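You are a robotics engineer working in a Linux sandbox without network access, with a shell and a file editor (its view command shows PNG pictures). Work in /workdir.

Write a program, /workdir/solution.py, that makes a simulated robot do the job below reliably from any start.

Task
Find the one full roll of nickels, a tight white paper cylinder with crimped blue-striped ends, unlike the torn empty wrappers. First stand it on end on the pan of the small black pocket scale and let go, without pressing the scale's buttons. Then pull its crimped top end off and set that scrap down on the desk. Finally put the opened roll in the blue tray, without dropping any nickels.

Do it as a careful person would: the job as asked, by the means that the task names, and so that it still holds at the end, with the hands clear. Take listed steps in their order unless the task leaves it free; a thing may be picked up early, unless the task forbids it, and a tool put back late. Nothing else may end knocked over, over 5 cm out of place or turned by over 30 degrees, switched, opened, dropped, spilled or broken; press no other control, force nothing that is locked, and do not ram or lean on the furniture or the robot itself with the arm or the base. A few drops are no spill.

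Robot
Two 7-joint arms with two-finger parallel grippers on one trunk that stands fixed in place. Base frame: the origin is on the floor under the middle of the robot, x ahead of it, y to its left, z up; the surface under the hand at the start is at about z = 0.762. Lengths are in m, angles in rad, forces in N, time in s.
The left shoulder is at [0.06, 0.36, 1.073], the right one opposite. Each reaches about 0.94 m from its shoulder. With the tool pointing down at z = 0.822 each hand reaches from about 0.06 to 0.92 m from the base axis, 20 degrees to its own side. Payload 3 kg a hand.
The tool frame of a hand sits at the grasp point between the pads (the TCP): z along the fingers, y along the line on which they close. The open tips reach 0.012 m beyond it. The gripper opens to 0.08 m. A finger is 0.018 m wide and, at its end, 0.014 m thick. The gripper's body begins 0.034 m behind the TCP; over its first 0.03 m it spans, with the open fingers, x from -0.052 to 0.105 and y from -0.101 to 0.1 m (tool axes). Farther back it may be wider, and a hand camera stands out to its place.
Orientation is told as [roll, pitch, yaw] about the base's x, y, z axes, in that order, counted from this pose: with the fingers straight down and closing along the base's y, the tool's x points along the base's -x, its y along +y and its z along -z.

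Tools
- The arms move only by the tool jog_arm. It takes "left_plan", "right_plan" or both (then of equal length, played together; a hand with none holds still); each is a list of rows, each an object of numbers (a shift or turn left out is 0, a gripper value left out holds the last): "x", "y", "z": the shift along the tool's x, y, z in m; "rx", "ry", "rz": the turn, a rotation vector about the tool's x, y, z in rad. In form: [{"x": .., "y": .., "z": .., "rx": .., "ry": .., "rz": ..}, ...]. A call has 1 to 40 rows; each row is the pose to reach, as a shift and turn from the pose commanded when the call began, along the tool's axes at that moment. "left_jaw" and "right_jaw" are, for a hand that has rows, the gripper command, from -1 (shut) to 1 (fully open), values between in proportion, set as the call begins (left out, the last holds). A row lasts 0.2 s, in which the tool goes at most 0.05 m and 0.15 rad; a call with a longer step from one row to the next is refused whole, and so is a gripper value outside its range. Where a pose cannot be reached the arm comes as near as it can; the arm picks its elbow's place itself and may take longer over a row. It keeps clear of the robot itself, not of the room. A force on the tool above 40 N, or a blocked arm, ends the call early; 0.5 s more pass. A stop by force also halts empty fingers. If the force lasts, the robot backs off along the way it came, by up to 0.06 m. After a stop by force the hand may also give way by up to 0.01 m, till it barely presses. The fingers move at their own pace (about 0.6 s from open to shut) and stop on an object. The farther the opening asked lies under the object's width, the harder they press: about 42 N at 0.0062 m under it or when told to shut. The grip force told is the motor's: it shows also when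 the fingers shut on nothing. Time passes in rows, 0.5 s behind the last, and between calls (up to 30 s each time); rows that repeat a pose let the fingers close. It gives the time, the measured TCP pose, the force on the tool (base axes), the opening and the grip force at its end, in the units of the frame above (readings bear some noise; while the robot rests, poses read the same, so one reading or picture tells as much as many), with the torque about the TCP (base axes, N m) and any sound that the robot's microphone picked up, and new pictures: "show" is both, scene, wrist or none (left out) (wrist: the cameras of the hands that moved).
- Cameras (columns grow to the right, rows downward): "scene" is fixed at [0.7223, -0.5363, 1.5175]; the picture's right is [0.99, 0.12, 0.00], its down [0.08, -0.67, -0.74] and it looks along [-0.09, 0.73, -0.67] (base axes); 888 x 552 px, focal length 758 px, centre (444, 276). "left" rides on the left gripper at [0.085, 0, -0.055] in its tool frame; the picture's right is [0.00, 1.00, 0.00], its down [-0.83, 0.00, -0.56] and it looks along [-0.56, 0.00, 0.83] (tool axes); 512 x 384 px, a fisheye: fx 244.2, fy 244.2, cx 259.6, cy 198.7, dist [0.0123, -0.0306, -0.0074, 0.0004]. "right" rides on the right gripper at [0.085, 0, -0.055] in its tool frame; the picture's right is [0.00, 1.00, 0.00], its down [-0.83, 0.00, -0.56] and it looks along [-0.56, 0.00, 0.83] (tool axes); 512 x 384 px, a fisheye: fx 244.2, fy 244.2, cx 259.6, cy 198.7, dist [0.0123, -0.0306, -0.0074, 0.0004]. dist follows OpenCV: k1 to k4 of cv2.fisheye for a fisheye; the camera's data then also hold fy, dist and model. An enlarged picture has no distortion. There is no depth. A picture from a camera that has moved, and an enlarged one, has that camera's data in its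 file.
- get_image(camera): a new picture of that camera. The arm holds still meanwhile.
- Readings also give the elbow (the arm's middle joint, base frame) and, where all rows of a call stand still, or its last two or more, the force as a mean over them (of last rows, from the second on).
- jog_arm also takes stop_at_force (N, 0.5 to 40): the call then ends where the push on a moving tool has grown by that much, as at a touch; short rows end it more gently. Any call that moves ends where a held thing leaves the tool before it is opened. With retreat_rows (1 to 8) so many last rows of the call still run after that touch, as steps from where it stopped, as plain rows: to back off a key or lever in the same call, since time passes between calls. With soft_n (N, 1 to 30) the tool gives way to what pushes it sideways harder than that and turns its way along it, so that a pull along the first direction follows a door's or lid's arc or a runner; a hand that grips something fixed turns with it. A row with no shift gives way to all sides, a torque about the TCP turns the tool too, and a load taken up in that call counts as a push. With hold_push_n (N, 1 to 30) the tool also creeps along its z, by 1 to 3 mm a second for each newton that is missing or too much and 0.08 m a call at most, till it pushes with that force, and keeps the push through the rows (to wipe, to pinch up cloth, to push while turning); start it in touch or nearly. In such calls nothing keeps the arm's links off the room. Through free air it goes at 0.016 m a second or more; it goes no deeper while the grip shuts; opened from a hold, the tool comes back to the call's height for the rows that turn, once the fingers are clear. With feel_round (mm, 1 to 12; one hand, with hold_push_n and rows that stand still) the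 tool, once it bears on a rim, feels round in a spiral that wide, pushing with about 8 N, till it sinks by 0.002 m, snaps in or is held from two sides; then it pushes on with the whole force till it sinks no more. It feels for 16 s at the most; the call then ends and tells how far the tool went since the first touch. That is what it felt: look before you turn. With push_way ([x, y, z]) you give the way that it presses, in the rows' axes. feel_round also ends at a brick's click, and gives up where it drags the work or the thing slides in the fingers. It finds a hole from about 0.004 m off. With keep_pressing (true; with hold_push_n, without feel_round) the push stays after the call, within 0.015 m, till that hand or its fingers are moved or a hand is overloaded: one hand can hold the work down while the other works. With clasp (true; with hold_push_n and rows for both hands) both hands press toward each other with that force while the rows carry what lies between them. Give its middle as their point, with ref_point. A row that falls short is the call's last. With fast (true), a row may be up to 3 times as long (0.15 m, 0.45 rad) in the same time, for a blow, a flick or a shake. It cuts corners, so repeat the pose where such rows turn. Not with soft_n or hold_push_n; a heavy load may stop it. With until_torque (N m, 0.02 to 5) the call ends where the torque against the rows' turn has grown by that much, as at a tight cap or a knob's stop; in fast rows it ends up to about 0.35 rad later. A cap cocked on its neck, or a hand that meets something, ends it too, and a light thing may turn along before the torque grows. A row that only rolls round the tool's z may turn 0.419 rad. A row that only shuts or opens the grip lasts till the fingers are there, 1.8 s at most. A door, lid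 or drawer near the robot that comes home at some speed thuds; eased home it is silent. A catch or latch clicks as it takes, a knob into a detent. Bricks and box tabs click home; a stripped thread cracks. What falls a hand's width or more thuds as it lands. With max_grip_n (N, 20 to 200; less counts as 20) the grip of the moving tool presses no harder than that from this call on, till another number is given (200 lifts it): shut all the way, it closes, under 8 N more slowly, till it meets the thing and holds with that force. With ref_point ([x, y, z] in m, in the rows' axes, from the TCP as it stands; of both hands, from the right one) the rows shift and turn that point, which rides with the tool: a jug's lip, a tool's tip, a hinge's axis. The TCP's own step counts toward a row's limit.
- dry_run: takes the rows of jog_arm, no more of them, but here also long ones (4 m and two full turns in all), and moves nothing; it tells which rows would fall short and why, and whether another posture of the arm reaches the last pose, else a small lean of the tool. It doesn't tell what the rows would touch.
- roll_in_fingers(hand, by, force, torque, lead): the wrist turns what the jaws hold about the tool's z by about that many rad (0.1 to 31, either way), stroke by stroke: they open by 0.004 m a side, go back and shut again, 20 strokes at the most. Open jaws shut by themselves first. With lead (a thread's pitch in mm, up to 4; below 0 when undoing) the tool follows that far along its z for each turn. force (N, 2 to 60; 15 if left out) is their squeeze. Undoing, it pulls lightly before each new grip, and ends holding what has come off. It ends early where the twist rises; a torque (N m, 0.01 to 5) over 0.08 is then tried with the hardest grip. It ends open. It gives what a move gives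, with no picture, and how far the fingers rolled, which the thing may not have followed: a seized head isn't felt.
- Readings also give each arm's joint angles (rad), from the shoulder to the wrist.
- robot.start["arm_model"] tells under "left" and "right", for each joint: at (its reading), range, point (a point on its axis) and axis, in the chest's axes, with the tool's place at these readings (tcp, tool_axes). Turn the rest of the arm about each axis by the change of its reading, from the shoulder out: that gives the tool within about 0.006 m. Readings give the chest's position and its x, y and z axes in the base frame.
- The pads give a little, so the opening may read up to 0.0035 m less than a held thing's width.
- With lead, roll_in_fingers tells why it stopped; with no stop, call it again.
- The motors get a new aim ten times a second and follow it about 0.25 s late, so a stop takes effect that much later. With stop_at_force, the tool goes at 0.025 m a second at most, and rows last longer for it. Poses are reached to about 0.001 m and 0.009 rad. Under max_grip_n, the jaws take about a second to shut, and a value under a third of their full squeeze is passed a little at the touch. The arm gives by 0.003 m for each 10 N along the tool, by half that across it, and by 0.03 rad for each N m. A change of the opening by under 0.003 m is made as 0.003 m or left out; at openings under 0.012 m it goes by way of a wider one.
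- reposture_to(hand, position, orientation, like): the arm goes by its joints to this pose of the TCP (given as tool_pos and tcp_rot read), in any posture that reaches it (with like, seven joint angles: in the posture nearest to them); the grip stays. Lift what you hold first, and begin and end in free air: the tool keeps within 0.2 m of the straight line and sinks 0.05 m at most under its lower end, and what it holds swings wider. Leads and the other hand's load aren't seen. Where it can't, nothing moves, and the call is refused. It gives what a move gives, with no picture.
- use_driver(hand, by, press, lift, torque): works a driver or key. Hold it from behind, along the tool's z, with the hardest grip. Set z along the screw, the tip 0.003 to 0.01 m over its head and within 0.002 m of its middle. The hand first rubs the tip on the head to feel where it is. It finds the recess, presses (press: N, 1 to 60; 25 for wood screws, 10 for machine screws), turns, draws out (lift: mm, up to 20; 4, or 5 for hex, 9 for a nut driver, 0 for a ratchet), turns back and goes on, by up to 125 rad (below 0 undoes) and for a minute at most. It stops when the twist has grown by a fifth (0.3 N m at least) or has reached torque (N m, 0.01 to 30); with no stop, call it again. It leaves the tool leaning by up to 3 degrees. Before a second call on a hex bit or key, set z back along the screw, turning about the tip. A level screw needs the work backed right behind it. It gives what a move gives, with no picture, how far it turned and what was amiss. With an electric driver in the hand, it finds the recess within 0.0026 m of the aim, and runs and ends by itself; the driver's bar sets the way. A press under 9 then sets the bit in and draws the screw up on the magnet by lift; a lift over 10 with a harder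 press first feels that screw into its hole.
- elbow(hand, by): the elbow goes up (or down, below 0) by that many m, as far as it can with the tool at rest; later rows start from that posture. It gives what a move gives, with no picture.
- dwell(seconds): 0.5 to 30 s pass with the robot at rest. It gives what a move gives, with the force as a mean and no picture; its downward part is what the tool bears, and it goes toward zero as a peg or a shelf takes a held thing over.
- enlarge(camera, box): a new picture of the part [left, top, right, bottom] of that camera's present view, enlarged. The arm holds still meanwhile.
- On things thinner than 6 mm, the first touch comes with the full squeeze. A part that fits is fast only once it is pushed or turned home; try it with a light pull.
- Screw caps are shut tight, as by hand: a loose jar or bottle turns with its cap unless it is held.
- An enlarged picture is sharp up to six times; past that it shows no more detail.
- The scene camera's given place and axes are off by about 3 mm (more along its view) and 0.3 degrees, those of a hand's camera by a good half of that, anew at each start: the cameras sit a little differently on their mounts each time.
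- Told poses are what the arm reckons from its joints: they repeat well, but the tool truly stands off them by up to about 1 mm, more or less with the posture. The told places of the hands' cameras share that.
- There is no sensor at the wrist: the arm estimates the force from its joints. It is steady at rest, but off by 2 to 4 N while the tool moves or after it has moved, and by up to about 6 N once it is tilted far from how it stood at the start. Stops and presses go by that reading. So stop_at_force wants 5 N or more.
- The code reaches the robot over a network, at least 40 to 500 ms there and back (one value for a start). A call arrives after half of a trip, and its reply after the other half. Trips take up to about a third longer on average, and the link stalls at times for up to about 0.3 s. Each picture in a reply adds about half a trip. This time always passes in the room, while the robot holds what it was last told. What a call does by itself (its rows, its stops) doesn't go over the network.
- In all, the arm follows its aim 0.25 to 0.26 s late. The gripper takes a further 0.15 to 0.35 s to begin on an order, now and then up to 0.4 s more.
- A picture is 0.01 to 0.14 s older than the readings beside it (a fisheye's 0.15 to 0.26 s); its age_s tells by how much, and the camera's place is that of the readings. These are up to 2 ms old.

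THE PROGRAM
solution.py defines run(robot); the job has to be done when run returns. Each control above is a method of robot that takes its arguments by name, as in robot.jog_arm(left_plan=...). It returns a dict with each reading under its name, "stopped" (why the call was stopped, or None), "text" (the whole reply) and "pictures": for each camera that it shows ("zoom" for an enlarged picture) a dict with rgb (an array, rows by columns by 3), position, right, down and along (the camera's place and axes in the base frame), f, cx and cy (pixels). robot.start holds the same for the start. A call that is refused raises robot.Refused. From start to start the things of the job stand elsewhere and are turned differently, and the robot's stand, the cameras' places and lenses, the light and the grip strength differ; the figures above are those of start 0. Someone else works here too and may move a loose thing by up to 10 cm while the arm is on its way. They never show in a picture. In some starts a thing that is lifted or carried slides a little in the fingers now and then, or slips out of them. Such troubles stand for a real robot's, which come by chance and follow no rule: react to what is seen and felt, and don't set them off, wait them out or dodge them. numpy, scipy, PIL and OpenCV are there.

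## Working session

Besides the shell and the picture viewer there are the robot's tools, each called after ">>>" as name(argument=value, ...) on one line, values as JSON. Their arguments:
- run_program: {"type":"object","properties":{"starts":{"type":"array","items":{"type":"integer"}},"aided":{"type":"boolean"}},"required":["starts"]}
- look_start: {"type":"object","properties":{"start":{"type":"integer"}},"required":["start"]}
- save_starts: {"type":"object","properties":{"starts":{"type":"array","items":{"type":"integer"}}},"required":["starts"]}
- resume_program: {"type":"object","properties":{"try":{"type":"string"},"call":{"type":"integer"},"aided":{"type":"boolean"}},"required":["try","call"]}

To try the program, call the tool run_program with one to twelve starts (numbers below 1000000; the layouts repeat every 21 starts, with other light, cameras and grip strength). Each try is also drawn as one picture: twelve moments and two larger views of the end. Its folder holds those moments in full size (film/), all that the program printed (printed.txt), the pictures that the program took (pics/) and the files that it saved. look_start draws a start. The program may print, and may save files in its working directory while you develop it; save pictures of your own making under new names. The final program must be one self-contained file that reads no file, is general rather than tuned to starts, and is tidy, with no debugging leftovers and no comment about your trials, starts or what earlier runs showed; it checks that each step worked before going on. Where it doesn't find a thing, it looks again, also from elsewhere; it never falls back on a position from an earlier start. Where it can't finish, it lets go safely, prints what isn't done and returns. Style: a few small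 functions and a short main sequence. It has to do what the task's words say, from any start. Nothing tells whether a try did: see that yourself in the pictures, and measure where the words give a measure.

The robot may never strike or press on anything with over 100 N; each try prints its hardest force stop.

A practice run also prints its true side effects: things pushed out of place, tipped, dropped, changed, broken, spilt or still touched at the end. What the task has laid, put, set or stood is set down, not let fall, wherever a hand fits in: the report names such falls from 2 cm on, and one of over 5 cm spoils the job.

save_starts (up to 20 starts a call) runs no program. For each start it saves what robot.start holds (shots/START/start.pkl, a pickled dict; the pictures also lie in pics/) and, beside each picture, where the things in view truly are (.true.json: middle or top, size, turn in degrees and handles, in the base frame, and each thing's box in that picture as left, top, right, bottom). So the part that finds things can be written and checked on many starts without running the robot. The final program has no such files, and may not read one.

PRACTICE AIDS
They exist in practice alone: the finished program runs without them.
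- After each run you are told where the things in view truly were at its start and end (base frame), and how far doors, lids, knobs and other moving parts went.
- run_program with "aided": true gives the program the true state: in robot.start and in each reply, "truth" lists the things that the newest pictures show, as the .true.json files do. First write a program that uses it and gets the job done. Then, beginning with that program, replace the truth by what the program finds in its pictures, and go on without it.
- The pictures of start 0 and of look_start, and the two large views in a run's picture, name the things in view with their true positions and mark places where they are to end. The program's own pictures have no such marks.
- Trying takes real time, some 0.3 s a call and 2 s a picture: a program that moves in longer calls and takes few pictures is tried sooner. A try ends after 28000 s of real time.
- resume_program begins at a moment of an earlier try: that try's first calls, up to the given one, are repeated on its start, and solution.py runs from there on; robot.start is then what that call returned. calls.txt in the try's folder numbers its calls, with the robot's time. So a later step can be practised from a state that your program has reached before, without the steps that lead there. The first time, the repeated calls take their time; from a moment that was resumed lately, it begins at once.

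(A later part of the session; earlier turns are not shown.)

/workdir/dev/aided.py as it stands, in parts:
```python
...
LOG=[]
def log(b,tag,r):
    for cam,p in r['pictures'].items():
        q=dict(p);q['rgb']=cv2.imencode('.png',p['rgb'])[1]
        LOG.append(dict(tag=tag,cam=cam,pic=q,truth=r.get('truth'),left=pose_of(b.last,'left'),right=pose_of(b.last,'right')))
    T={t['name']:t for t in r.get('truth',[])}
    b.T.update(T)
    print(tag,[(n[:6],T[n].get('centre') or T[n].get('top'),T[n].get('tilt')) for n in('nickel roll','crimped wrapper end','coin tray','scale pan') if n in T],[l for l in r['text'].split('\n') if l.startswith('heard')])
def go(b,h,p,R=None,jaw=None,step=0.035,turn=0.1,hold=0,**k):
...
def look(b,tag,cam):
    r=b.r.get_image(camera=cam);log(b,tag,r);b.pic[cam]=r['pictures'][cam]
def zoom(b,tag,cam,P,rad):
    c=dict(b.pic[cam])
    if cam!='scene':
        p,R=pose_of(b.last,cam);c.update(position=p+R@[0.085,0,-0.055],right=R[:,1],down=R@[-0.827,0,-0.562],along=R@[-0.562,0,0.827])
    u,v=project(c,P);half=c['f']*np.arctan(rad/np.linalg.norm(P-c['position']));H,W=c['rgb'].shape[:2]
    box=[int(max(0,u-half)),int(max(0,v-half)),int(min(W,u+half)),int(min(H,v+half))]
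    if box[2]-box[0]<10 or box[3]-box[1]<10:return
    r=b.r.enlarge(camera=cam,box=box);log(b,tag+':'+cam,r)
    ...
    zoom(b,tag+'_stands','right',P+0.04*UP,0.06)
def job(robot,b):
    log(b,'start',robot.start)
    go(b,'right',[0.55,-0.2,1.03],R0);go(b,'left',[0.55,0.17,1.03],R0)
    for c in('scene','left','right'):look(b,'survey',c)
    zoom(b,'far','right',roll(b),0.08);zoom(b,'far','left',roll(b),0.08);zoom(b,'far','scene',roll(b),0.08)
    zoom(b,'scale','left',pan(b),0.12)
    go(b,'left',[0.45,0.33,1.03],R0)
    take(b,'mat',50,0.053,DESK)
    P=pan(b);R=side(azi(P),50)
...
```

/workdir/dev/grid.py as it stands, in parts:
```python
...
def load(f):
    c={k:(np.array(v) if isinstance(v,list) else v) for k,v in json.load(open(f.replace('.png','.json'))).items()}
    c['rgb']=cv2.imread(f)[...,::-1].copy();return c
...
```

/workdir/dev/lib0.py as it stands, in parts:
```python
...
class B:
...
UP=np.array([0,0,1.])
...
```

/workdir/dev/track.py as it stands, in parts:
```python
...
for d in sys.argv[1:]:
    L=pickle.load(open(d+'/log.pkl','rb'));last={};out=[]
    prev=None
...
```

```bash
cd /workdir && cat > dev/sheet.py <<'E'
import sys,pickle,cv2,numpy as np
# sheet.py out cols size tagspec dirs...
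out=sys.argv[1];cols=int(sys.argv[2]);sz=int(sys.argv[3]);tags=sys.argv[4].split(',');ims=[]
for d in sys.argv[5:]:
    for e in pickle.load(open(d+'/log.pkl','rb')):
        if e['tag'] in tags or e['tag']+'/'+e['cam'] in tags:
            im=cv2.imdecode(e['pic']['rgb'],1)[...,::-1].copy();s=sz/im.shape[1]
            im=cv2.resize(im,None,fx=s,fy=s,interpolation=cv2.INTER_AREA)
            cv2.putText(im,d.split('start')[-1]+' '+e['tag'],(3,12),0,0.4,(0,255,255),1);ims.append(im)
h=max(i.shape[0] for i in ims);rows=(len(ims)+cols-1)//cols
M=np.zeros((rows*h,cols*sz,3),np.uint8)
for k,i in enumerate(ims):M[k//cols*h:k//cols*h+i.shape[0],k%cols*sz:k%cols*sz+sz]=i
cv2.imwrite(out,M)
E
python3 dev/sheet.py dev/m.png 5 300 tray_stands:right runs/009* runs/010*; python3 dev/sheet.py dev/m2.png 4 384 far:right,far:left,far:scene,mat_pre13:right runs/009_start{0,2,3,4}
```

```text
(no output)
```

View /workdir/dev/m.png

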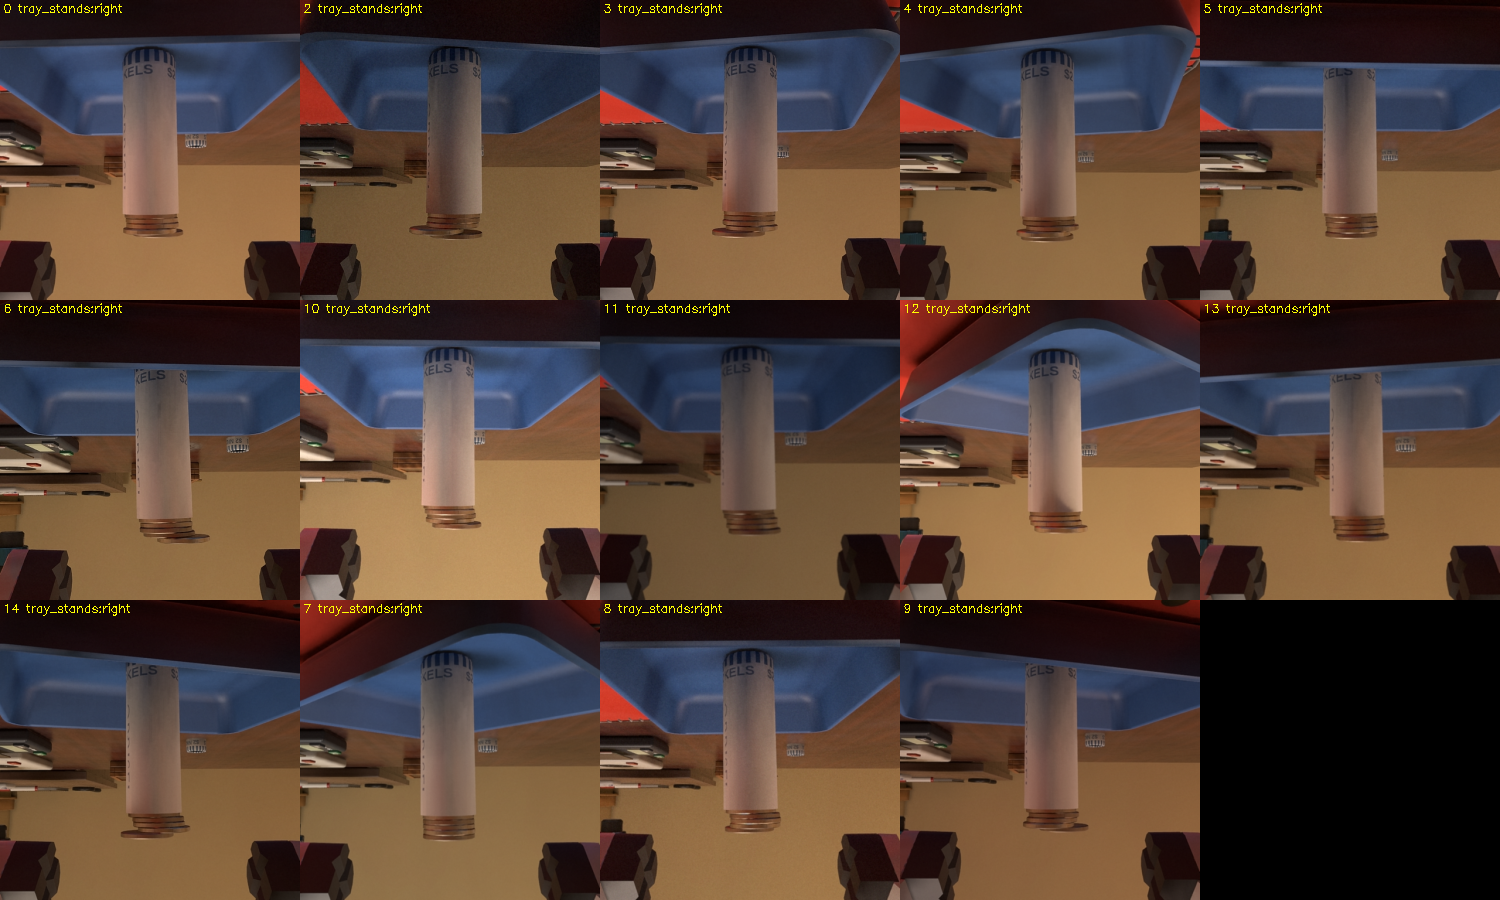

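View /workdir/dev/m2.png

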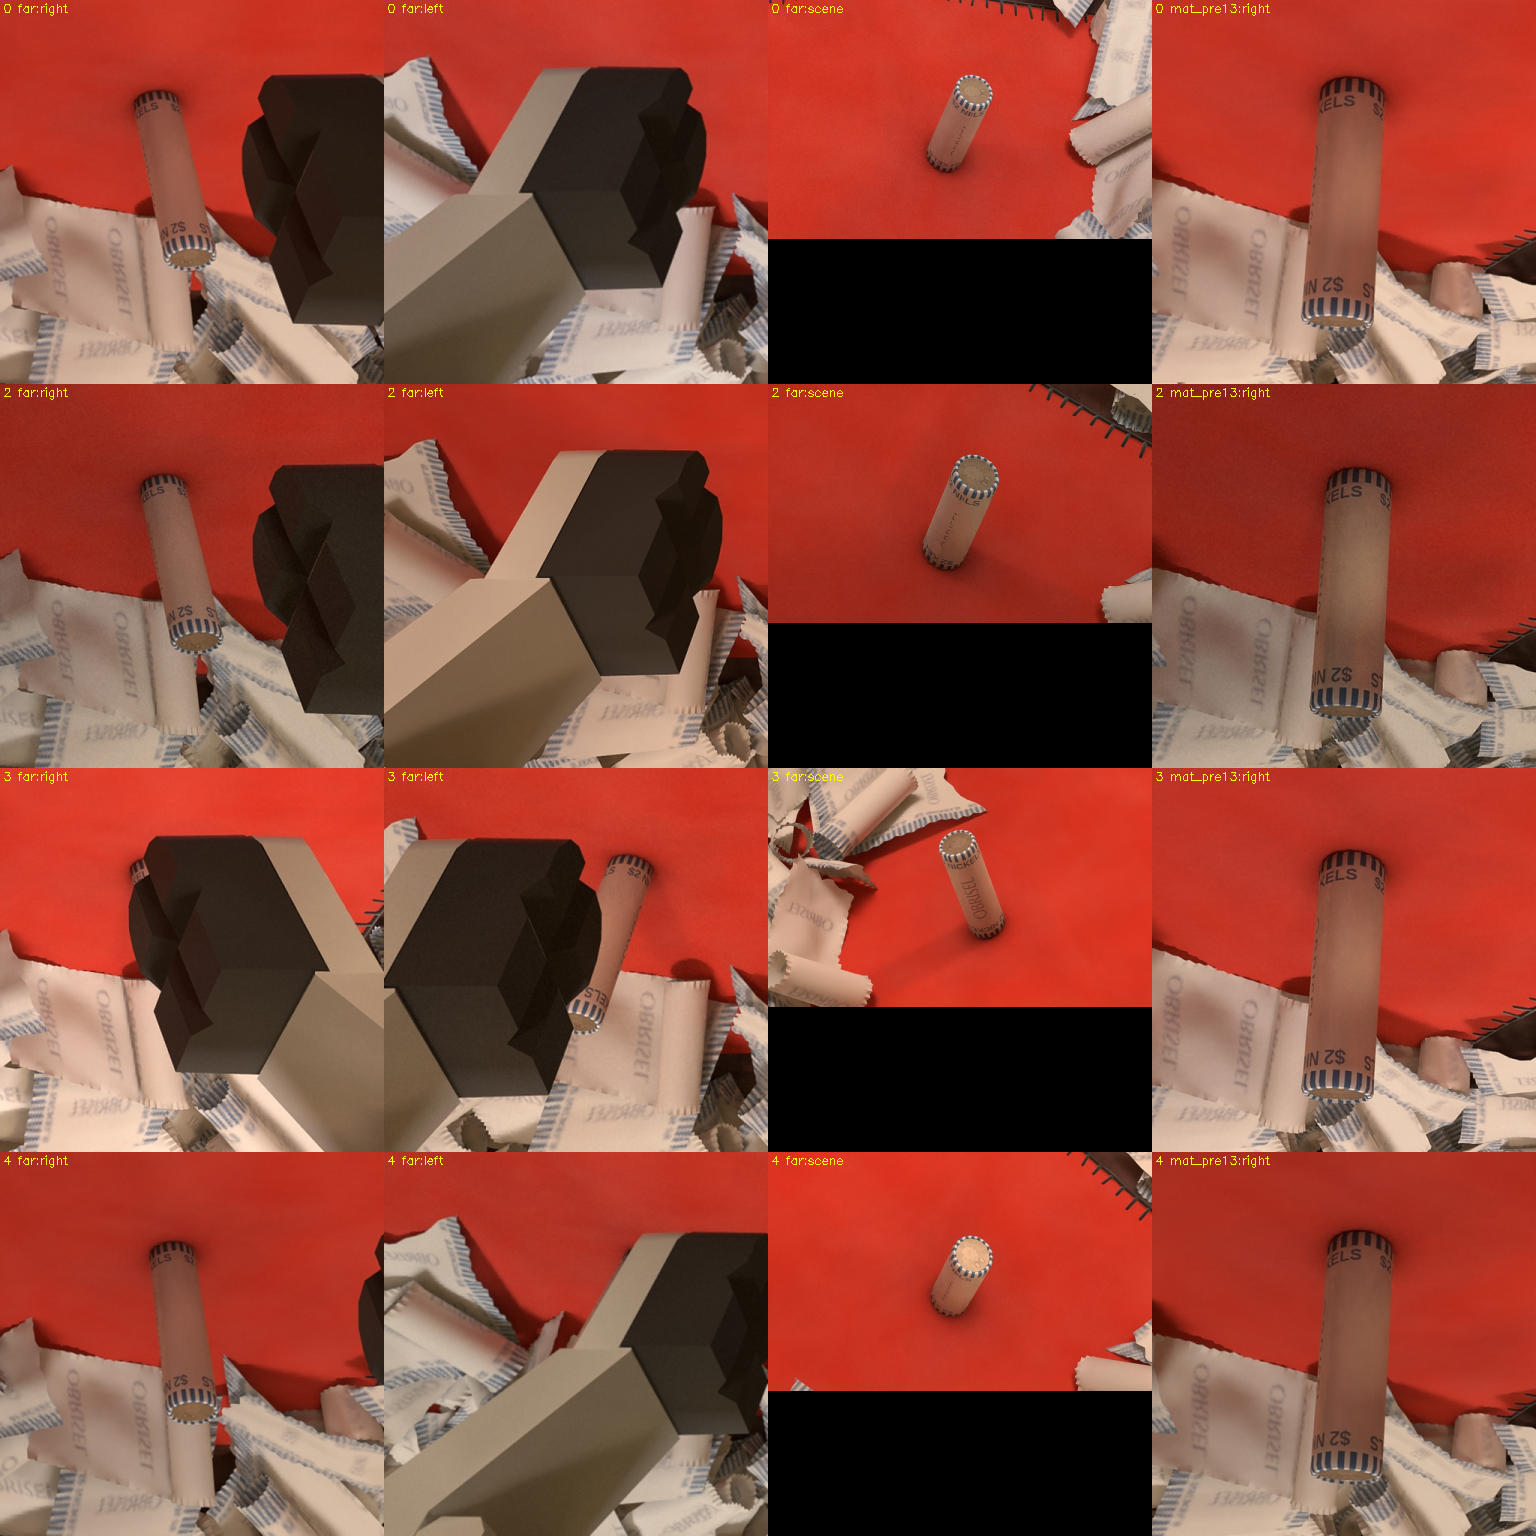

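```bash
cd /workdir && python3 dev/sheet.py dev/m.png 6 256 meet2:left,pulled:left,pulled:right,tray_above:right,tray_stands:right,end:scene runs/009_start{0,2,6} runs/010_start{14,7,9}; cat runs/010_start14/calls.txt | cut -c1-150 | tail -45; ls runs/010_start14 runs/010_start14/film
```

```text
26 26.8 s jog_arm
27 28.4 s jog_arm
28 28.5 s enlarge
29 29.6 s jog_arm
30 29.7 s enlarge
31 31.0 s jog_arm
32 31.1 s enlarge
33 32.6 s jog_arm
34 32.7 s enlarge
35 35.4 s jog_arm
36 36.6 s jog_arm
37 36.7 s enlarge
38 40.0 s jog_arm
39 40.1 s enlarge
40 44.4 s jog_arm
41 44.5 s enlarge
42 46.0 s jog_arm
43 46.1 s enlarge
44 48.0 s jog_arm
45 50.2 s jog_arm
46 55.8 s jog_arm
47 57.2 s jog_arm
48 57.3 s enlarge
49 57.5 s enlarge
50 59.8 s jog_arm
51 59.9 s get_image
52 61.3 s jog_arm
53 63.9 s jog_arm
54 65.7 s jog_arm
55 67.3 s jog_arm
56 67.5 s enlarge
57 71.5 s jog_arm
58 71.7 s get_image
59 71.8 s get_image
60 72.0 s get_image
61 73.5 s jog_arm
62 73.6 s enlarge
63 73.8 s get_image
64 75.4 s jog_arm
65 77.8 s jog_arm
66 79.7 s jog_arm
67 81.3 s jog_arm
68 81.4 s enlarge
69 82.7 s jog_arm
70 82.8 s enlarge
runs/010_start14:
calls.txt
film
film.png
log.pkl
out.txt
pics
printed.txt
solution.py

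runs/010_start14/film:
00_0s.png
01_3s.png
02_14s.png
03_20s.png
04_25s.png
05_37s.png
06_44s.png
07_56s.png
08_61s.png
09_67s.png
10_78s.png
11_83s.png
```

View /workdir/dev/m.png

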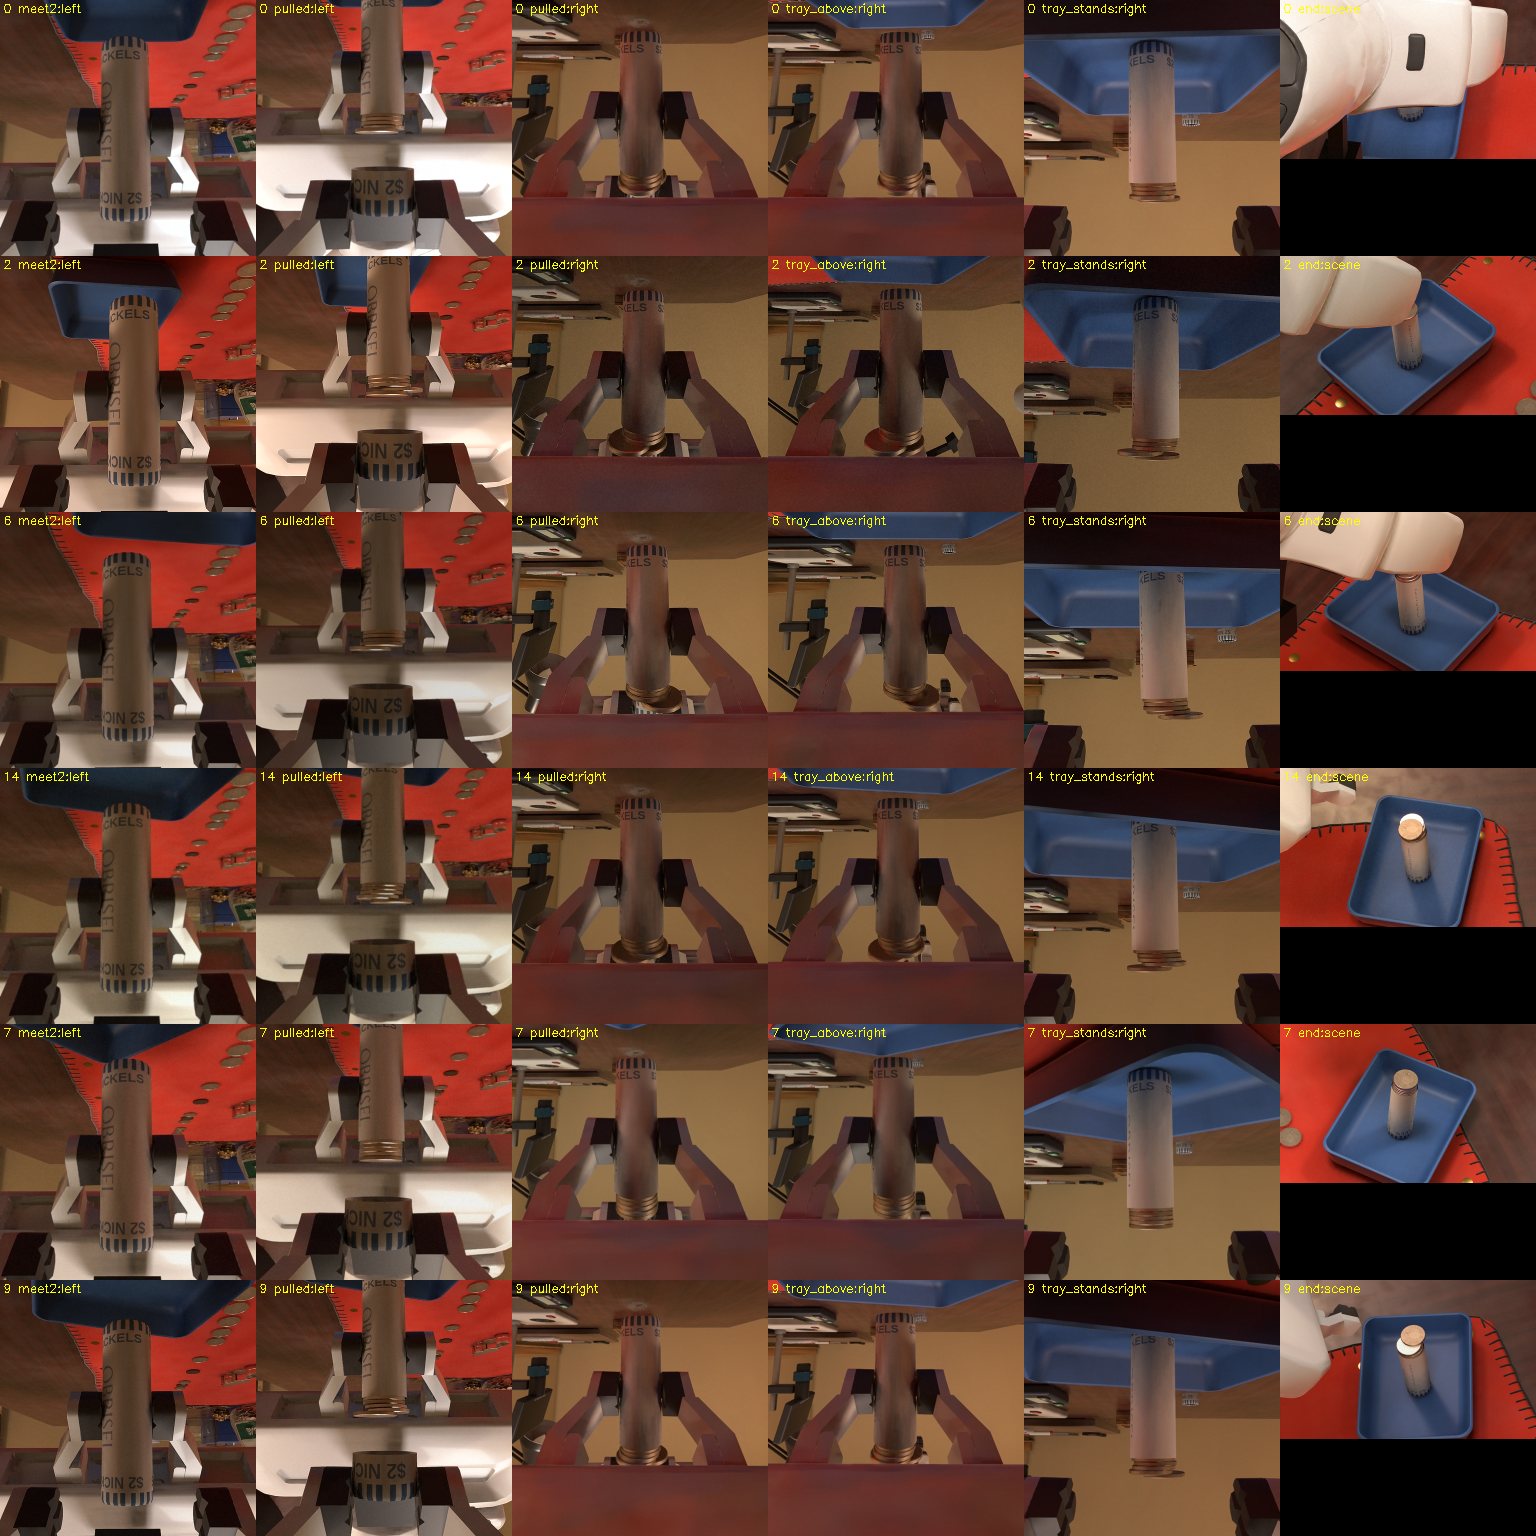

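```bash
cd /workdir && cat > /tmp/a.py <<'E'
import pickle,sys,numpy as np
np.set_printoptions(precision=1,suppress=True,linewidth=220)
for d in sys.argv[1:]:
    L=pickle.load(open(d+'/log.pkl','rb'))
    lines=open(d+'/out.txt').read().split('\n')
    i=[k for k,l in enumerate(lines) if l.startswith('meet2')][0]
    print(d,[l.strip()[:60] for l in lines[i+1:i+6]])
    for e in L:
        if e['tag'] in('pulled:left','meet2:left'):
            T=e['truth'];r=[t for t in T if t['name']=='nickel roll'][0];c=np.array(r['centre'])
            print('  ',e['tag'],r['tilt'],c*1000,[(1000*(np.array(t['centre'])-c)).round(1).tolist() for t in T if t['name']!='nickel roll' and 'centre' in t and np.linalg.norm(np.array(t['centre'])-c)<0.06 and 'tray' not in t['name']], e['left'][0]*1000)
E
python3 /tmp/a.py runs/009* runs/010*
```

```text
Traceback (most recent call last):
  File "/tmp/a.py", line 5, in <module>
    lines=open(d+'/out.txt').read().split('\n')
          ~~~~^^^^^^^^^^^^^^
FileNotFoundError: [Errno 2] No such file or directory: 'runs/009_start0/out.txt'
```

```bash
cd /workdir && sed -i "s#open(d+'/out.txt')#open(d+('/out.txt' if __import__('os').path.exists(d+'/out.txt') else '/printed.txt'))#" /tmp/a.py && python3 /tmp/a.py runs/009* runs/010*
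```

```text
runs/009_start0 ['gap left 0.0224 42.4 64.2', '[1.2, 0.4, -1.1] [2.2, -1.3, -4.0]', "['heard: pop']", 'gap left 0.0224 42.2 70.1', 'gap left 0.0224 42.2 71.8']
   meet2:left 0 [550.   0. 869.] [[0.0, 0.0, 34.0]] [549.2  34.4 912.5]
   pulled:left 0 [550.   0. 869.] [] [549.6  43.8 936.8]
runs/009_start2 ['gap left 0.0226 30.1 62.1', '[-0.4, -0.8, -0.6] [1.6, 0.2, -3.6]', "['heard: pop']", 'gap left 0.0223 30.0 68.0', 'gap left 0.0223 29.6 69.6']
   meet2:left 0 [550.   1. 871.] [[0.0, 0.0, 34.0]] [550.8  35.4 914.8]
   pulled:left 0 [550.   1. 871.] [] [549.7  44.8 938.7]
runs/009_start3 ['gap left 0.0221 40.9 50.0', '[-3.6, 0.5, 3.9] [3.0, 2.2, 1.8]', "['heard: pop']", 'gap left 0.0221 40.8 55.6', 'gap left 0.0221 41.1 57.2']
   meet2:left 0 [549.   1. 870.] [[0.0, 0.0, 34.0]] [550.6  35.1 913. ]
   pulled:left 0 [549.   1. 870.] [] [550.4  44.9 937.8]
runs/009_start4 ['gap left 0.0227 24.3 71.8', '[3.0, 2.6, 0.3] [-1.4, -1.0, -2.3]', "['heard: pop']", 'gap left 0.0227 23.8 77.9', 'gap left 0.0227 24.0 79.7']
   meet2:left 0 [549.   1. 869.] [[0.0, 0.0, 34.0]] [549.   34.7 912.1]
   pulled:left 0 [549.   1. 869.] [] [548.6  44.6 936.7]
runs/009_start5 ['gap left 0.0222 37.8 56.5', '[4.1, -0.2, 0.2] [-0.5, 1.5, -2.9]', "['heard: pop']", 'gap left 0.0222 38.3 62.2', 'gap left 0.0222 38.0 63.7']
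   meet2:left 0 [551.  -1. 870.] [[0.0, 0.0, 34.0]] [550.3  32.6 913.2]
   pulled:left 0 [551.  -1. 870.] [] [549.9  43.5 937.5]
runs/009_start6 ['gap left 0.0224 33.2 69.1', '[0.2, 2.3, -0.2] [0.1, -0.9, -4.7]', "['heard: pop']", 'gap left 0.0224 33.2 75.0', 'gap left 0.0224 32.5 76.7']
   meet2:left 0 [550.   0. 871.] [[0.0, 0.0, 33.0]] [549.3  33.5 913.8]
   pulled:left 0 [550.   0. 870.] [] [548.6  43.5 937.5]
runs/010_start10 ['gap left 0.0223 40.5 65.4', '[1.9, 2.1, 1.4] [-0.2, 0.8, -2.4]', "['heard: pop']", 'gap left 0.0223 40.1 71.3', 'gap left 0.0223 40.1 73.0']
   meet2:left 1 [548.   3. 871.] [[0.0, -1.0, 34.0]] [547.3  35.9 913.4]
   pulled:left 1 [548.   3. 871.] [] [547.6  45.9 937.9]
runs/010_start11 ['gap left 0.0223 43.3 46.6', '[2.4, -1.3, -3.7] [1.8, 0.7, -1.7]', "['heard: pop']", 'gap left 0.0223 43.1 52.2', 'gap left 0.0223 42.8 53.5']
   meet2:left 1 [550.   1. 873.] [[0.0, 0.0, 33.0]] [549.1  35.  915.1]
   pulled:left 1 [550.   1. 873.] [] [548.9  44.4 939.2]
runs/010_start12 ['gap left 0.0226 36.9 56.1', '[-0.1, 1.8, 1.4] [1.0, -0.9, -3.5]', "['heard: pop, thud']", 'gap left 0.0226 36.8 61.8', 'gap left 0.0226 37.0 63.3']
   meet2:left 1 [549.   1. 869.] [[0.0, -1.0, 34.0]] [548.6  34.1 912.6]
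   pulled:left 1 [549.   1. 870.] [] [548.4  43.6 936.5]
runs/010_start13 ['gap left 0.0222 33.1 68.6', '[0.5, -1.2, -1.6] [-5.3, 0.0, -1.4]', "['heard: pop']", 'gap left 0.0222 33.3 74.5', 'gap left 0.0222 32.9 76.2']
   meet2:left 0 [551.  -2. 870.] [[0.0, 0.0, 33.0]] [550.2  32.2 912.6]
   pulled:left 0 [551.  -2. 870.] [] [551.   42.4 937.1]
runs/010_start14 ['gap left 0.0221 39.3 50.2', '[-2.1, 1.0, 0.7] [2.7, 1.9, -1.2]', "['heard: pop']", 'gap left 0.0221 38.7 55.8', 'gap left 0.0221 38.4 57.2']
   meet2:left 0 [551.   0. 870.] [[0.0, 0.0, 34.0]] [550.6  33.5 912.5]
   pulled:left 0 [550.   0. 870.] [] [550.4  43.5 937. ]
runs/010_start7 ['gap left 0.0223 33.3 57.2', '[1.7, -0.2, -2.0] [-2.3, 2.3, -3.3]', "['heard: pop']", 'gap left 0.0223 33.2 62.9', 'gap left 0.0223 32.4 64.5']
   meet2:left 0 [550.   0. 871.] [[0.0, 0.0, 33.0]] [549.8  34.2 913.6]
   pulled:left 0 [550.   0. 871.] [] [549.7  44.3 938.3]
runs/010_start8 ['gap left 0.0222 27.2 49.0', '[4.0, 2.2, 0.3] [2.5, 1.1, -4.6]', "['heard: pop']", 'gap left 0.0222 26.8 54.5', 'gap left 0.0222 27.4 55.9']
   meet2:left 0 [549.   1. 871.] [[1.0, 0.0, 34.0]] [549.4  34.3 914.6]
   pulled:left 0 [549.   1. 871.] [] [549.9  43.9 938.7]
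runs/010_start9 ['gap left 0.0226 22.5 47.6', '[0.0, 2.8, -0.1] [-1.7, -2.6, -2.0]', "['heard: pop']", 'gap left 0.0226 22.2 53.2', 'gap left 0.0226 21.8 54.6']
   meet2:left 0 [550.   0. 872.] [[0.0, 0.0, 34.0]] [549.9  33.7 915.9]
   pulled:left 0 [550.   1. 872.] [] [549.9  43.8 940.5]
```

```bash
cd /workdir && sed -n 40,48p runs/010_start12/calls.txt; cat > dev/exp1.py <<'E'
def run(robot):
    import sys;sys.stdout=open('out.txt','w',buffering=1)
    b=B(robot);b.T={};b.pic={}
    for c in('left','right'):look(b,'x',c)
    M=np.array([0.55,0,0.83]);gl,L=b.cmd['left']
    print(robot.start['text'])
    for d in (0.002,0.003,0.004,0.005,0.006,0.008,0.010,0.012,0.015,0.018,0.024):
        r=go(b,'left',gl+d*UP,L,step=0.001,stop_at_force=22)
        print(d,r['left_tool_pos'],r['right_tool_pos'],r['left_wrist_force'],r['right_wrist_force'],r['left_torque'],r['right_torque'])
        zoom(b,'d%d'%(d*1000),'left',M+0.075*UP,0.028)
        zoom(b,'d%d'%(d*1000),'right',M+0.075*UP,0.028)
    pickle.dump(LOG,open('log.pkl','wb'))
E
python3 - <<'E'
s=open('/workdir/dev/aided.py').read()
open('/workdir/dev/aided_lib.py','w').write(s[:s.index('def job(')])
E
cat dev/lib0.py dev/aided_lib.py dev/exp1.py > solution.py
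```

```text
40 49.6 s jog_arm
41 49.8 s enlarge
42 51.4 s jog_arm
43 51.6 s enlarge
44 53.6 s jog_arm
45 56.1 s jog_arm
46 61.8 s jog_arm
47 63.3 s jog_arm
48 63.5 s enlarge
```

>>> resume_program(try="010_start12", call=45, aided=true)

```text
start 12: the program ran to its end; ended at 78 s after 35 calls; force stops 0; side effects: roll is still touched; roll/cap is still touched; picture: runs/011_start12/film.png
truly, at the start (base frame, m): nickel roll middle [0.873, -0.057, 0.803], turned -90.0 degrees; scale pan top [0.75, 0.17, 0.78], turned -90.0 degrees; coin tray middle [0.548, -0.111, 0.776], turned 49.0 degrees; focus ring middle [0.788, 0.34, 0.896], turned to 0.0 degrees (shut 0.0, open 180.0); scale power button middle [0.678, 0.198, 0.775], slid to -0.0 (shut 0.0, open 0.002); scale tare button middle [0.678, 0.142, 0.775], slid to -0.0 (shut 0.0, open 0.002); coin microscope middle [0.8, 0.34, 0.896], turned -90.0 degrees; pocket scale middle [0.73, 0.17, 0.767], turned -90.0 degrees; scale pan middle [0.75, 0.17, 0.779], slid to 0.0 (shut 0.0, open 0.003); microscope power button middle [0.742, 0.285, 0.777], slid to -0.0 (shut 0.0, open 0.002); nickel middle [0.651, -0.187, 0.763], turned -10.0 degrees; nickel middle [0.648, -0.251, 0.763], turned -90.0 degrees; nickel middle [0.649, -0.163, 0.763], turned -5.0 degrees; nickel middle [0.648, -0.136, 0.763], turned -12.0 degrees; nickel middle [0.646, -0.11, 0.763], turned -20.0 degrees; nickel middle [0.65, -0.31, 0.763], turned -80.0 degrees
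truly, at the end (base frame, m): nickel roll middle [0.549, 0.0, 0.871], turned -22.0 degrees; scale pan top [0.75, 0.17, 0.78], turned -90.0 degrees; coin tray middle [0.548, -0.111, 0.776], turned 49.0 degrees; crimped wrapper end middle [0.549, 0.001, 0.927], turned -22.0 degrees; nickel middle [0.644, -0.086, 0.763], turned -15.0 degrees; nickel middle [0.646, -0.11, 0.763], turned -20.0 degrees; nickel middle [0.648, -0.136, 0.763], turned -12.0 degrees; nickel middle [0.649, -0.163, 0.763], turned -5.0 degrees; scale tare button middle [0.678, 0.142, 0.775], slid to -0.0 (shut 0.0, open 0.002); nickel middle [0.651, -0.187, 0.763], turned -10.0 degrees; scale power button middle [0.678, 0.198, 0.775], slid to -0.0 (shut 0.0, open 0.002); pocket scale middle [0.73, 0.17, 0.767], turned -90.0 degrees; scale pan middle [0.75, 0.17, 0.779], slid to 0.0 (shut 0.0, open 0.003); nickel middle [0.648, -0.251, 0.763], turned -90.0 degrees; nickel middle [0.65, -0.31, 0.763], turned -80.0 degrees; large loupe lens middle [0.734, -0.287, 0.771], turned to -145.0 degrees (shut 0.0, open -170.0)
truly, parts that move: focus ring turns from 0 (shut) to 180 (open) degrees: 0 at the start, 0 to 0 on the way, 0 at the end; scale power button slides from 0 (shut) to 2 (open) mm: -0 at the start, -0 to -0 on the way, -0 at the end; scale tare button slides from 0 (shut) to 2 (open) mm: -0 at the start, -0 to -0 on the way, -0 at the end; scale pan slides from 0 (shut) to 3 (open) mm: 0 at the start, 0 to 3 on the way, 0 at the end; microscope power button slides from 0 (shut) to 2 (open) mm: -0 at the start, -0 to -0 on the way, -0 at the end; large loupe lens turns from 0 (shut) to -170 (open) degrees: -145 at the start, -145 to -145 on the way, -145 at the end; small loupe lens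 turns from 0 (shut) to -170 (open) degrees: -0 at the start, -0 to -0 on the way, -0 at the end; coin case lid turns from 0 (shut) to 105 (open) degrees: -0 at the start, -0 to -0 on the way, -0 at the end
```

```bash
cd /workdir && grep -v '^d[0-9]' runs/011_start12/out.txt | grep -v 'gap left' | cut -c1-260; python3 dev/sheet.py dev/m.png 6 256 $(python3 -c "print(','.join('d%d:%s'%(d,c) for d in (2,3,4,5,6,8,10,12,15,18,24) for c in ('left','right')))") runs/011_start12
```

```text
x [('nickel', [0.549, 0.001, 0.869], 1), ('crimpe', [0.549, 0.0, 0.903], 1), ('coin t', [0.548, -0.111, 0.776], 0), ('scale ', [0.75, 0.17, 0.779], None)] []
x [('nickel', [0.549, 0.001, 0.869], 1), ('crimpe', [0.549, 0.0, 0.903], 1), ('coin t', [0.548, -0.111, 0.776], 0), ('scale ', [0.75, 0.17, 0.779], None)] []
time: 56.1
left_tool_pos: [0.549, 0.0037, 0.9124]
left_tcp_rot: [-0.001, -0.818, -1.573]
left_wrist_force: [-0.1, 1.8, 1.4]
left_mean force: [-0.59, 1.89, 1.26]
left_torque: [0.11, -0.06, -0.02]
left_finger_gap: 0.0226
left_grip_force: 37.2
left_joint angles: [0.716, 0.34, -0.209, 2.149, 1.415, 0.761, -2.192]
left_elbow: [0.2078, 0.2542, 1.3438]
right_tool_pos: [0.5492, -0.0046, 0.8724]
right_tcp_rot: [0.005, -0.827, 1.569]
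right_wrist_force: [1.0, -0.9, -3.5]
right_mean force: [1.37, -0.84, -3.36]
right_torque: [-0.16, 0.4, 0.34]
right_finger_gap: 0.0233
right_grip_force: 36.5
right_joint angles: [-0.731, 1.199, 1.161, 2.196, -0.84, 0.265, -0.768]
right_elbow: [0.3379, -0.5091, 1.1568]
left joints allow a turn about the tool's z of: [1.396, -4.189]
chest position: [-0.0, -0.0001, 1.0731]
chest axes: [[1.0, 0.0, 0.0], [0.0, 1.0, 0.0], [0.0, 0.0, 1.0]]
0.002 [0.549, 0.0035, 0.9138] [0.5492, -0.0048, 0.8737] [-0.2, 1.7, -3.5] [0.8, -0.8, 1.3] [0.11, -0.08, -0.06] [-0.11, 0.41, 0.24]
0.003 [0.5488, 0.0037, 0.9142] [0.5491, -0.0048, 0.8744] [0.4, 1.1, -5.3] [-0.2, -0.1, 2.6] [0.13, -0.06, -0.01] [-0.11, 0.23, 0.25]
0.004 [0.5489, 0.0035, 0.9146] [0.5492, -0.0049, 0.8748] [0.8, 1.0, -6.7] [-0.1, -0.9, 3.7] [0.2, -0.04, -0.01] [-0.09, 0.28, 0.29]
0.005 [0.5489, 0.0032, 0.9156] [0.549, -0.0048, 0.8751] [1.6, 2.1, -7.5] [0.2, -2.1, 4.9] [0.18, 0.03, -0.11] [0.03, 0.22, 0.21]
0.006 [0.5488, 0.0034, 0.917] [0.5489, -0.0048, 0.8752] [2.6, 1.3, -7.5] [-0.5, -1.7, 5.3] [0.22, 0.06, -0.13] [0.01, 0.2, 0.23]
0.008 [0.5488, 0.0032, 0.9188] [0.549, -0.0049, 0.8752] [2.9, 2.0, -7.7] [-0.6, -1.9, 5.4] [0.2, 0.09, -0.15] [0.02, 0.19, 0.2]
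   ['heard: pop']
0.01 [0.549, 0.0038, 0.923] [0.5493, -0.0044, 0.8724] [0.7, 1.3, 1.6] [1.5, -2.1, -2.6] [0.15, 0.01, -0.22] [-0.04, 0.35, 0.36]
0.012 [0.5494, 0.0042, 0.9247] [0.5492, -0.0044, 0.8728] [-0.6, 0.4, 1.1] [1.7, -2.2, -2.6] [0.14, -0.08, -0.09] [-0.02, 0.38, 0.34]
0.015 [0.5493, 0.0038, 0.9277] [0.5492, -0.0044, 0.8728] [-0.7, -0.3, -0.2] [1.9, -2.2, -2.5] [0.11, -0.09, -0.1] [-0.03, 0.39, 0.35]
0.018 [0.5492, 0.0037, 0.9305] [0.5493, -0.0044, 0.8728] [-1.1, -0.1, 0.4] [1.8, -2.3, -3.0] [0.18, -0.12, -0.06] [-0.08, 0.35, 0.39]
0.024 [0.5487, 0.0042, 0.9358] [0.5494, -0.0054, 0.8738] [0.5, 2.6, -4.0] [1.0, -4.6, 0.2] [0.15, -0.07, 0.02] [0.19, 0.35, 0.36]
```

View /workdir/dev/m.png

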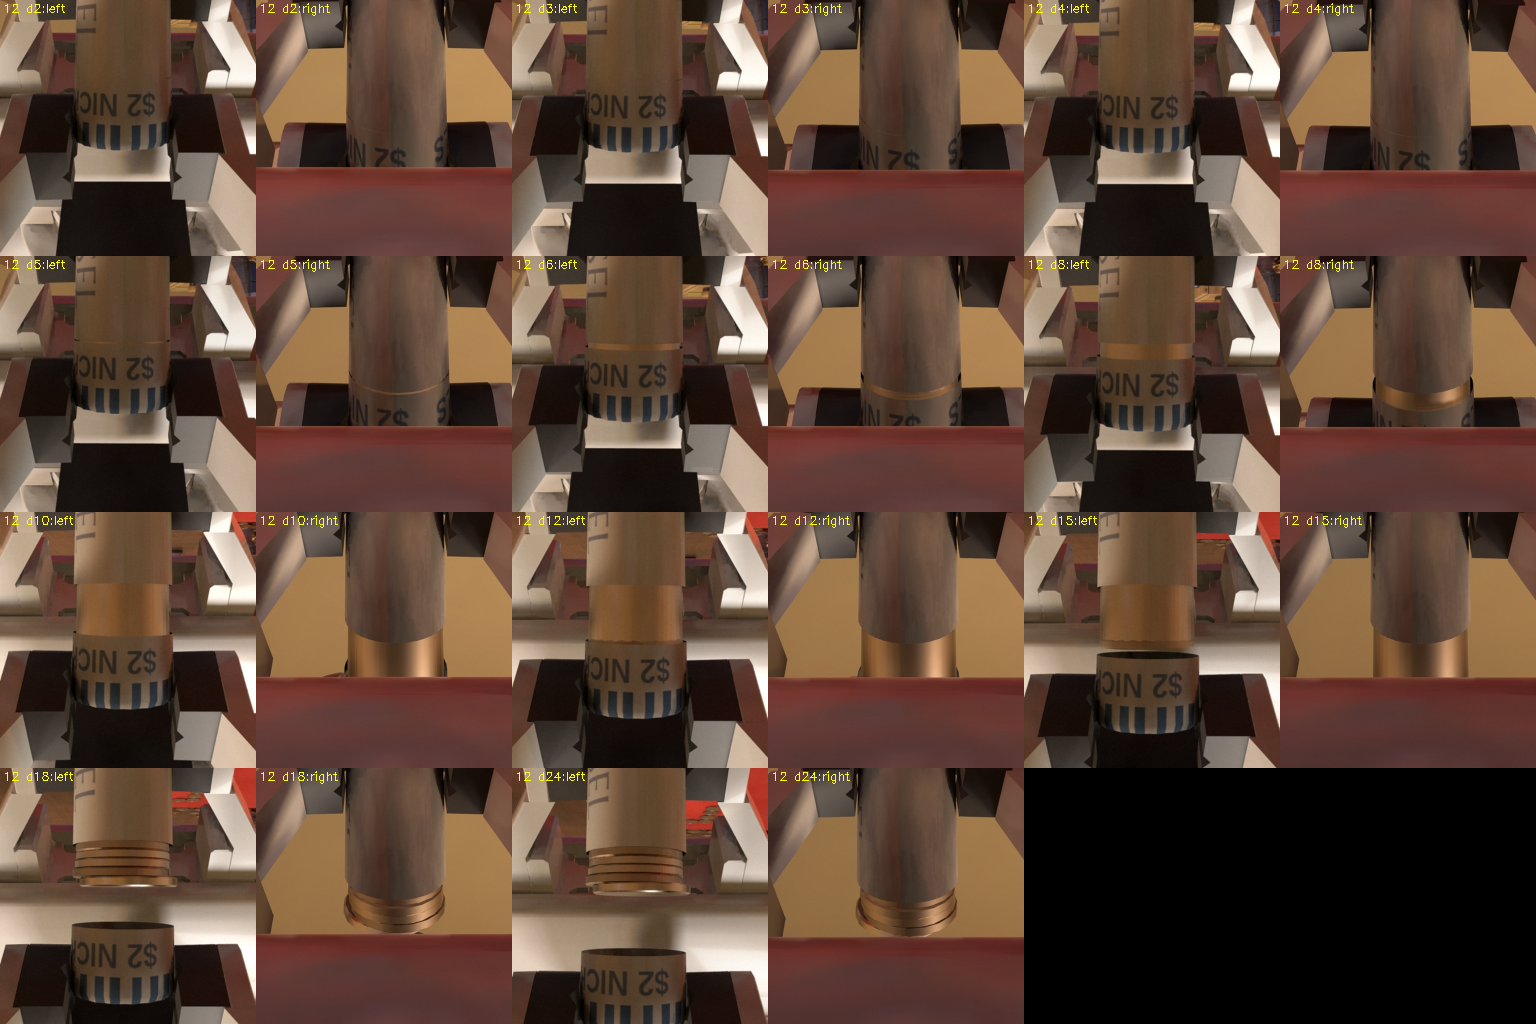

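```bash
cd /workdir && cat > dev/exp1.py <<'E'
def run(robot):
    import sys;sys.stdout=open('out.txt','w',buffering=1)
    b=B(robot);b.T={};b.pic={}
    for c in('left',):look(b,'x',c)
    M=np.array([0.55,0,0.83]);gl,L=b.cmd['left']
    for d in (0.015,0.016,0.017,0.018,0.019):
        r=go(b,'left',gl+d*UP,L,step=0.001,stop_at_force=22)
        print(d,r['left_tool_pos'],r['right_tool_pos'],r['left_wrist_force'],r['right_wrist_force'],r['left_torque'],r['right_torque'])
        zoom(b,'d%d'%(d*1000),'left',M+0.075*UP,0.028)
    r=go(b,'left',gl+0.019*UP-0.04*L[:,2],L,step=0.005,stop_at_force=22)
    zoom(b,'d99','left',M+0.075*UP,0.028)
    pickle.dump(LOG,open('log.pkl','wb'))
E
cat dev/lib0.py dev/aided_lib.py dev/exp1.py > solution.py; for s in 009_start2 009_start6 010_start14; do sed -n 44,47p runs/$s/calls.txt; done
```

```text
44 59.8 s jog_arm
45 62.1 s jog_arm
46 68.0 s jog_arm
47 69.6 s jog_arm
44 66.3 s jog_arm
45 69.1 s jog_arm
46 75.0 s jog_arm
47 76.7 s jog_arm
44 48.0 s jog_arm
45 50.2 s jog_arm
46 55.8 s jog_arm
47 57.2 s jog_arm
```

>>> resume_program(try="010_start12", call=45, aided=true)

```text
start 12: the program ran to its end; ended at 69 s after 13 calls; force stops 0; side effects: roll is still touched; roll/cap is still touched; picture: runs/012_start12/film.png
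truly, at the start (base frame, m): nickel roll middle [0.873, -0.057, 0.803], turned -90.0 degrees; scale pan top [0.75, 0.17, 0.78], turned -90.0 degrees; coin tray middle [0.548, -0.111, 0.776], turned 49.0 degrees; focus ring middle [0.788, 0.34, 0.896], turned to 0.0 degrees (shut 0.0, open 180.0); scale power button middle [0.678, 0.198, 0.775], slid to -0.0 (shut 0.0, open 0.002); scale tare button middle [0.678, 0.142, 0.775], slid to -0.0 (shut 0.0, open 0.002); coin microscope middle [0.8, 0.34, 0.896], turned -90.0 degrees; pocket scale middle [0.73, 0.17, 0.767], turned -90.0 degrees; scale pan middle [0.75, 0.17, 0.779], slid to 0.0 (shut 0.0, open 0.003); microscope power button middle [0.742, 0.285, 0.777], slid to -0.0 (shut 0.0, open 0.002); nickel middle [0.651, -0.187, 0.763], turned -10.0 degrees; nickel middle [0.648, -0.251, 0.763], turned -90.0 degrees; nickel middle [0.649, -0.163, 0.763], turned -5.0 degrees; nickel middle [0.648, -0.136, 0.763], turned -12.0 degrees; nickel middle [0.646, -0.11, 0.763], turned -20.0 degrees; nickel middle [0.65, -0.31, 0.763], turned -80.0 degrees
truly, at the end (base frame, m): nickel roll middle [0.549, 0.001, 0.87], turned -22.0 degrees; scale pan top [0.75, 0.17, 0.78], turned -90.0 degrees; coin tray middle [0.548, -0.111, 0.776], turned 49.0 degrees; crimped wrapper end middle [0.549, 0.03, 0.95], turned -22.0 degrees; nickel middle [0.644, -0.086, 0.763], turned -15.0 degrees; nickel middle [0.646, -0.11, 0.763], turned -20.0 degrees; nickel middle [0.648, -0.136, 0.763], turned -12.0 degrees; nickel middle [0.649, -0.163, 0.763], turned -5.0 degrees; scale tare button middle [0.678, 0.142, 0.775], slid to -0.0 (shut 0.0, open 0.002); nickel middle [0.651, -0.187, 0.763], turned -10.0 degrees; scale power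 button middle [0.678, 0.198, 0.775], slid to -0.0 (shut 0.0, open 0.002); pocket scale middle [0.73, 0.17, 0.767], turned -90.0 degrees; scale pan middle [0.75, 0.17, 0.779], slid to 0.0 (shut 0.0, open 0.003); nickel middle [0.648, -0.251, 0.763], turned -90.0 degrees; nickel middle [0.65, -0.31, 0.763], turned -80.0 degrees; large loupe lens middle [0.734, -0.287, 0.771], turned to -145.0 degrees (shut 0.0, open -170.0)
truly, parts that move: focus ring turns from 0 (shut) to 180 (open) degrees: 0 at the start, 0 to 0 on the way, 0 at the end; scale power button slides from 0 (shut) to 2 (open) mm: -0 at the start, -0 to -0 on the way, -0 at the end; scale tare button slides from 0 (shut) to 2 (open) mm: -0 at the start, -0 to -0 on the way, -0 at the end; scale pan slides from 0 (shut) to 3 (open) mm: 0 at the start, 0 to 0 on the way, 0 at the end; microscope power button slides from 0 (shut) to 2 (open) mm: -0 at the start, -0 to -0 on the way, -0 at the end; large loupe lens turns from 0 (shut) to -170 (open) degrees: -145 at the start, -145 to -145 on the way, -145 at the end
```

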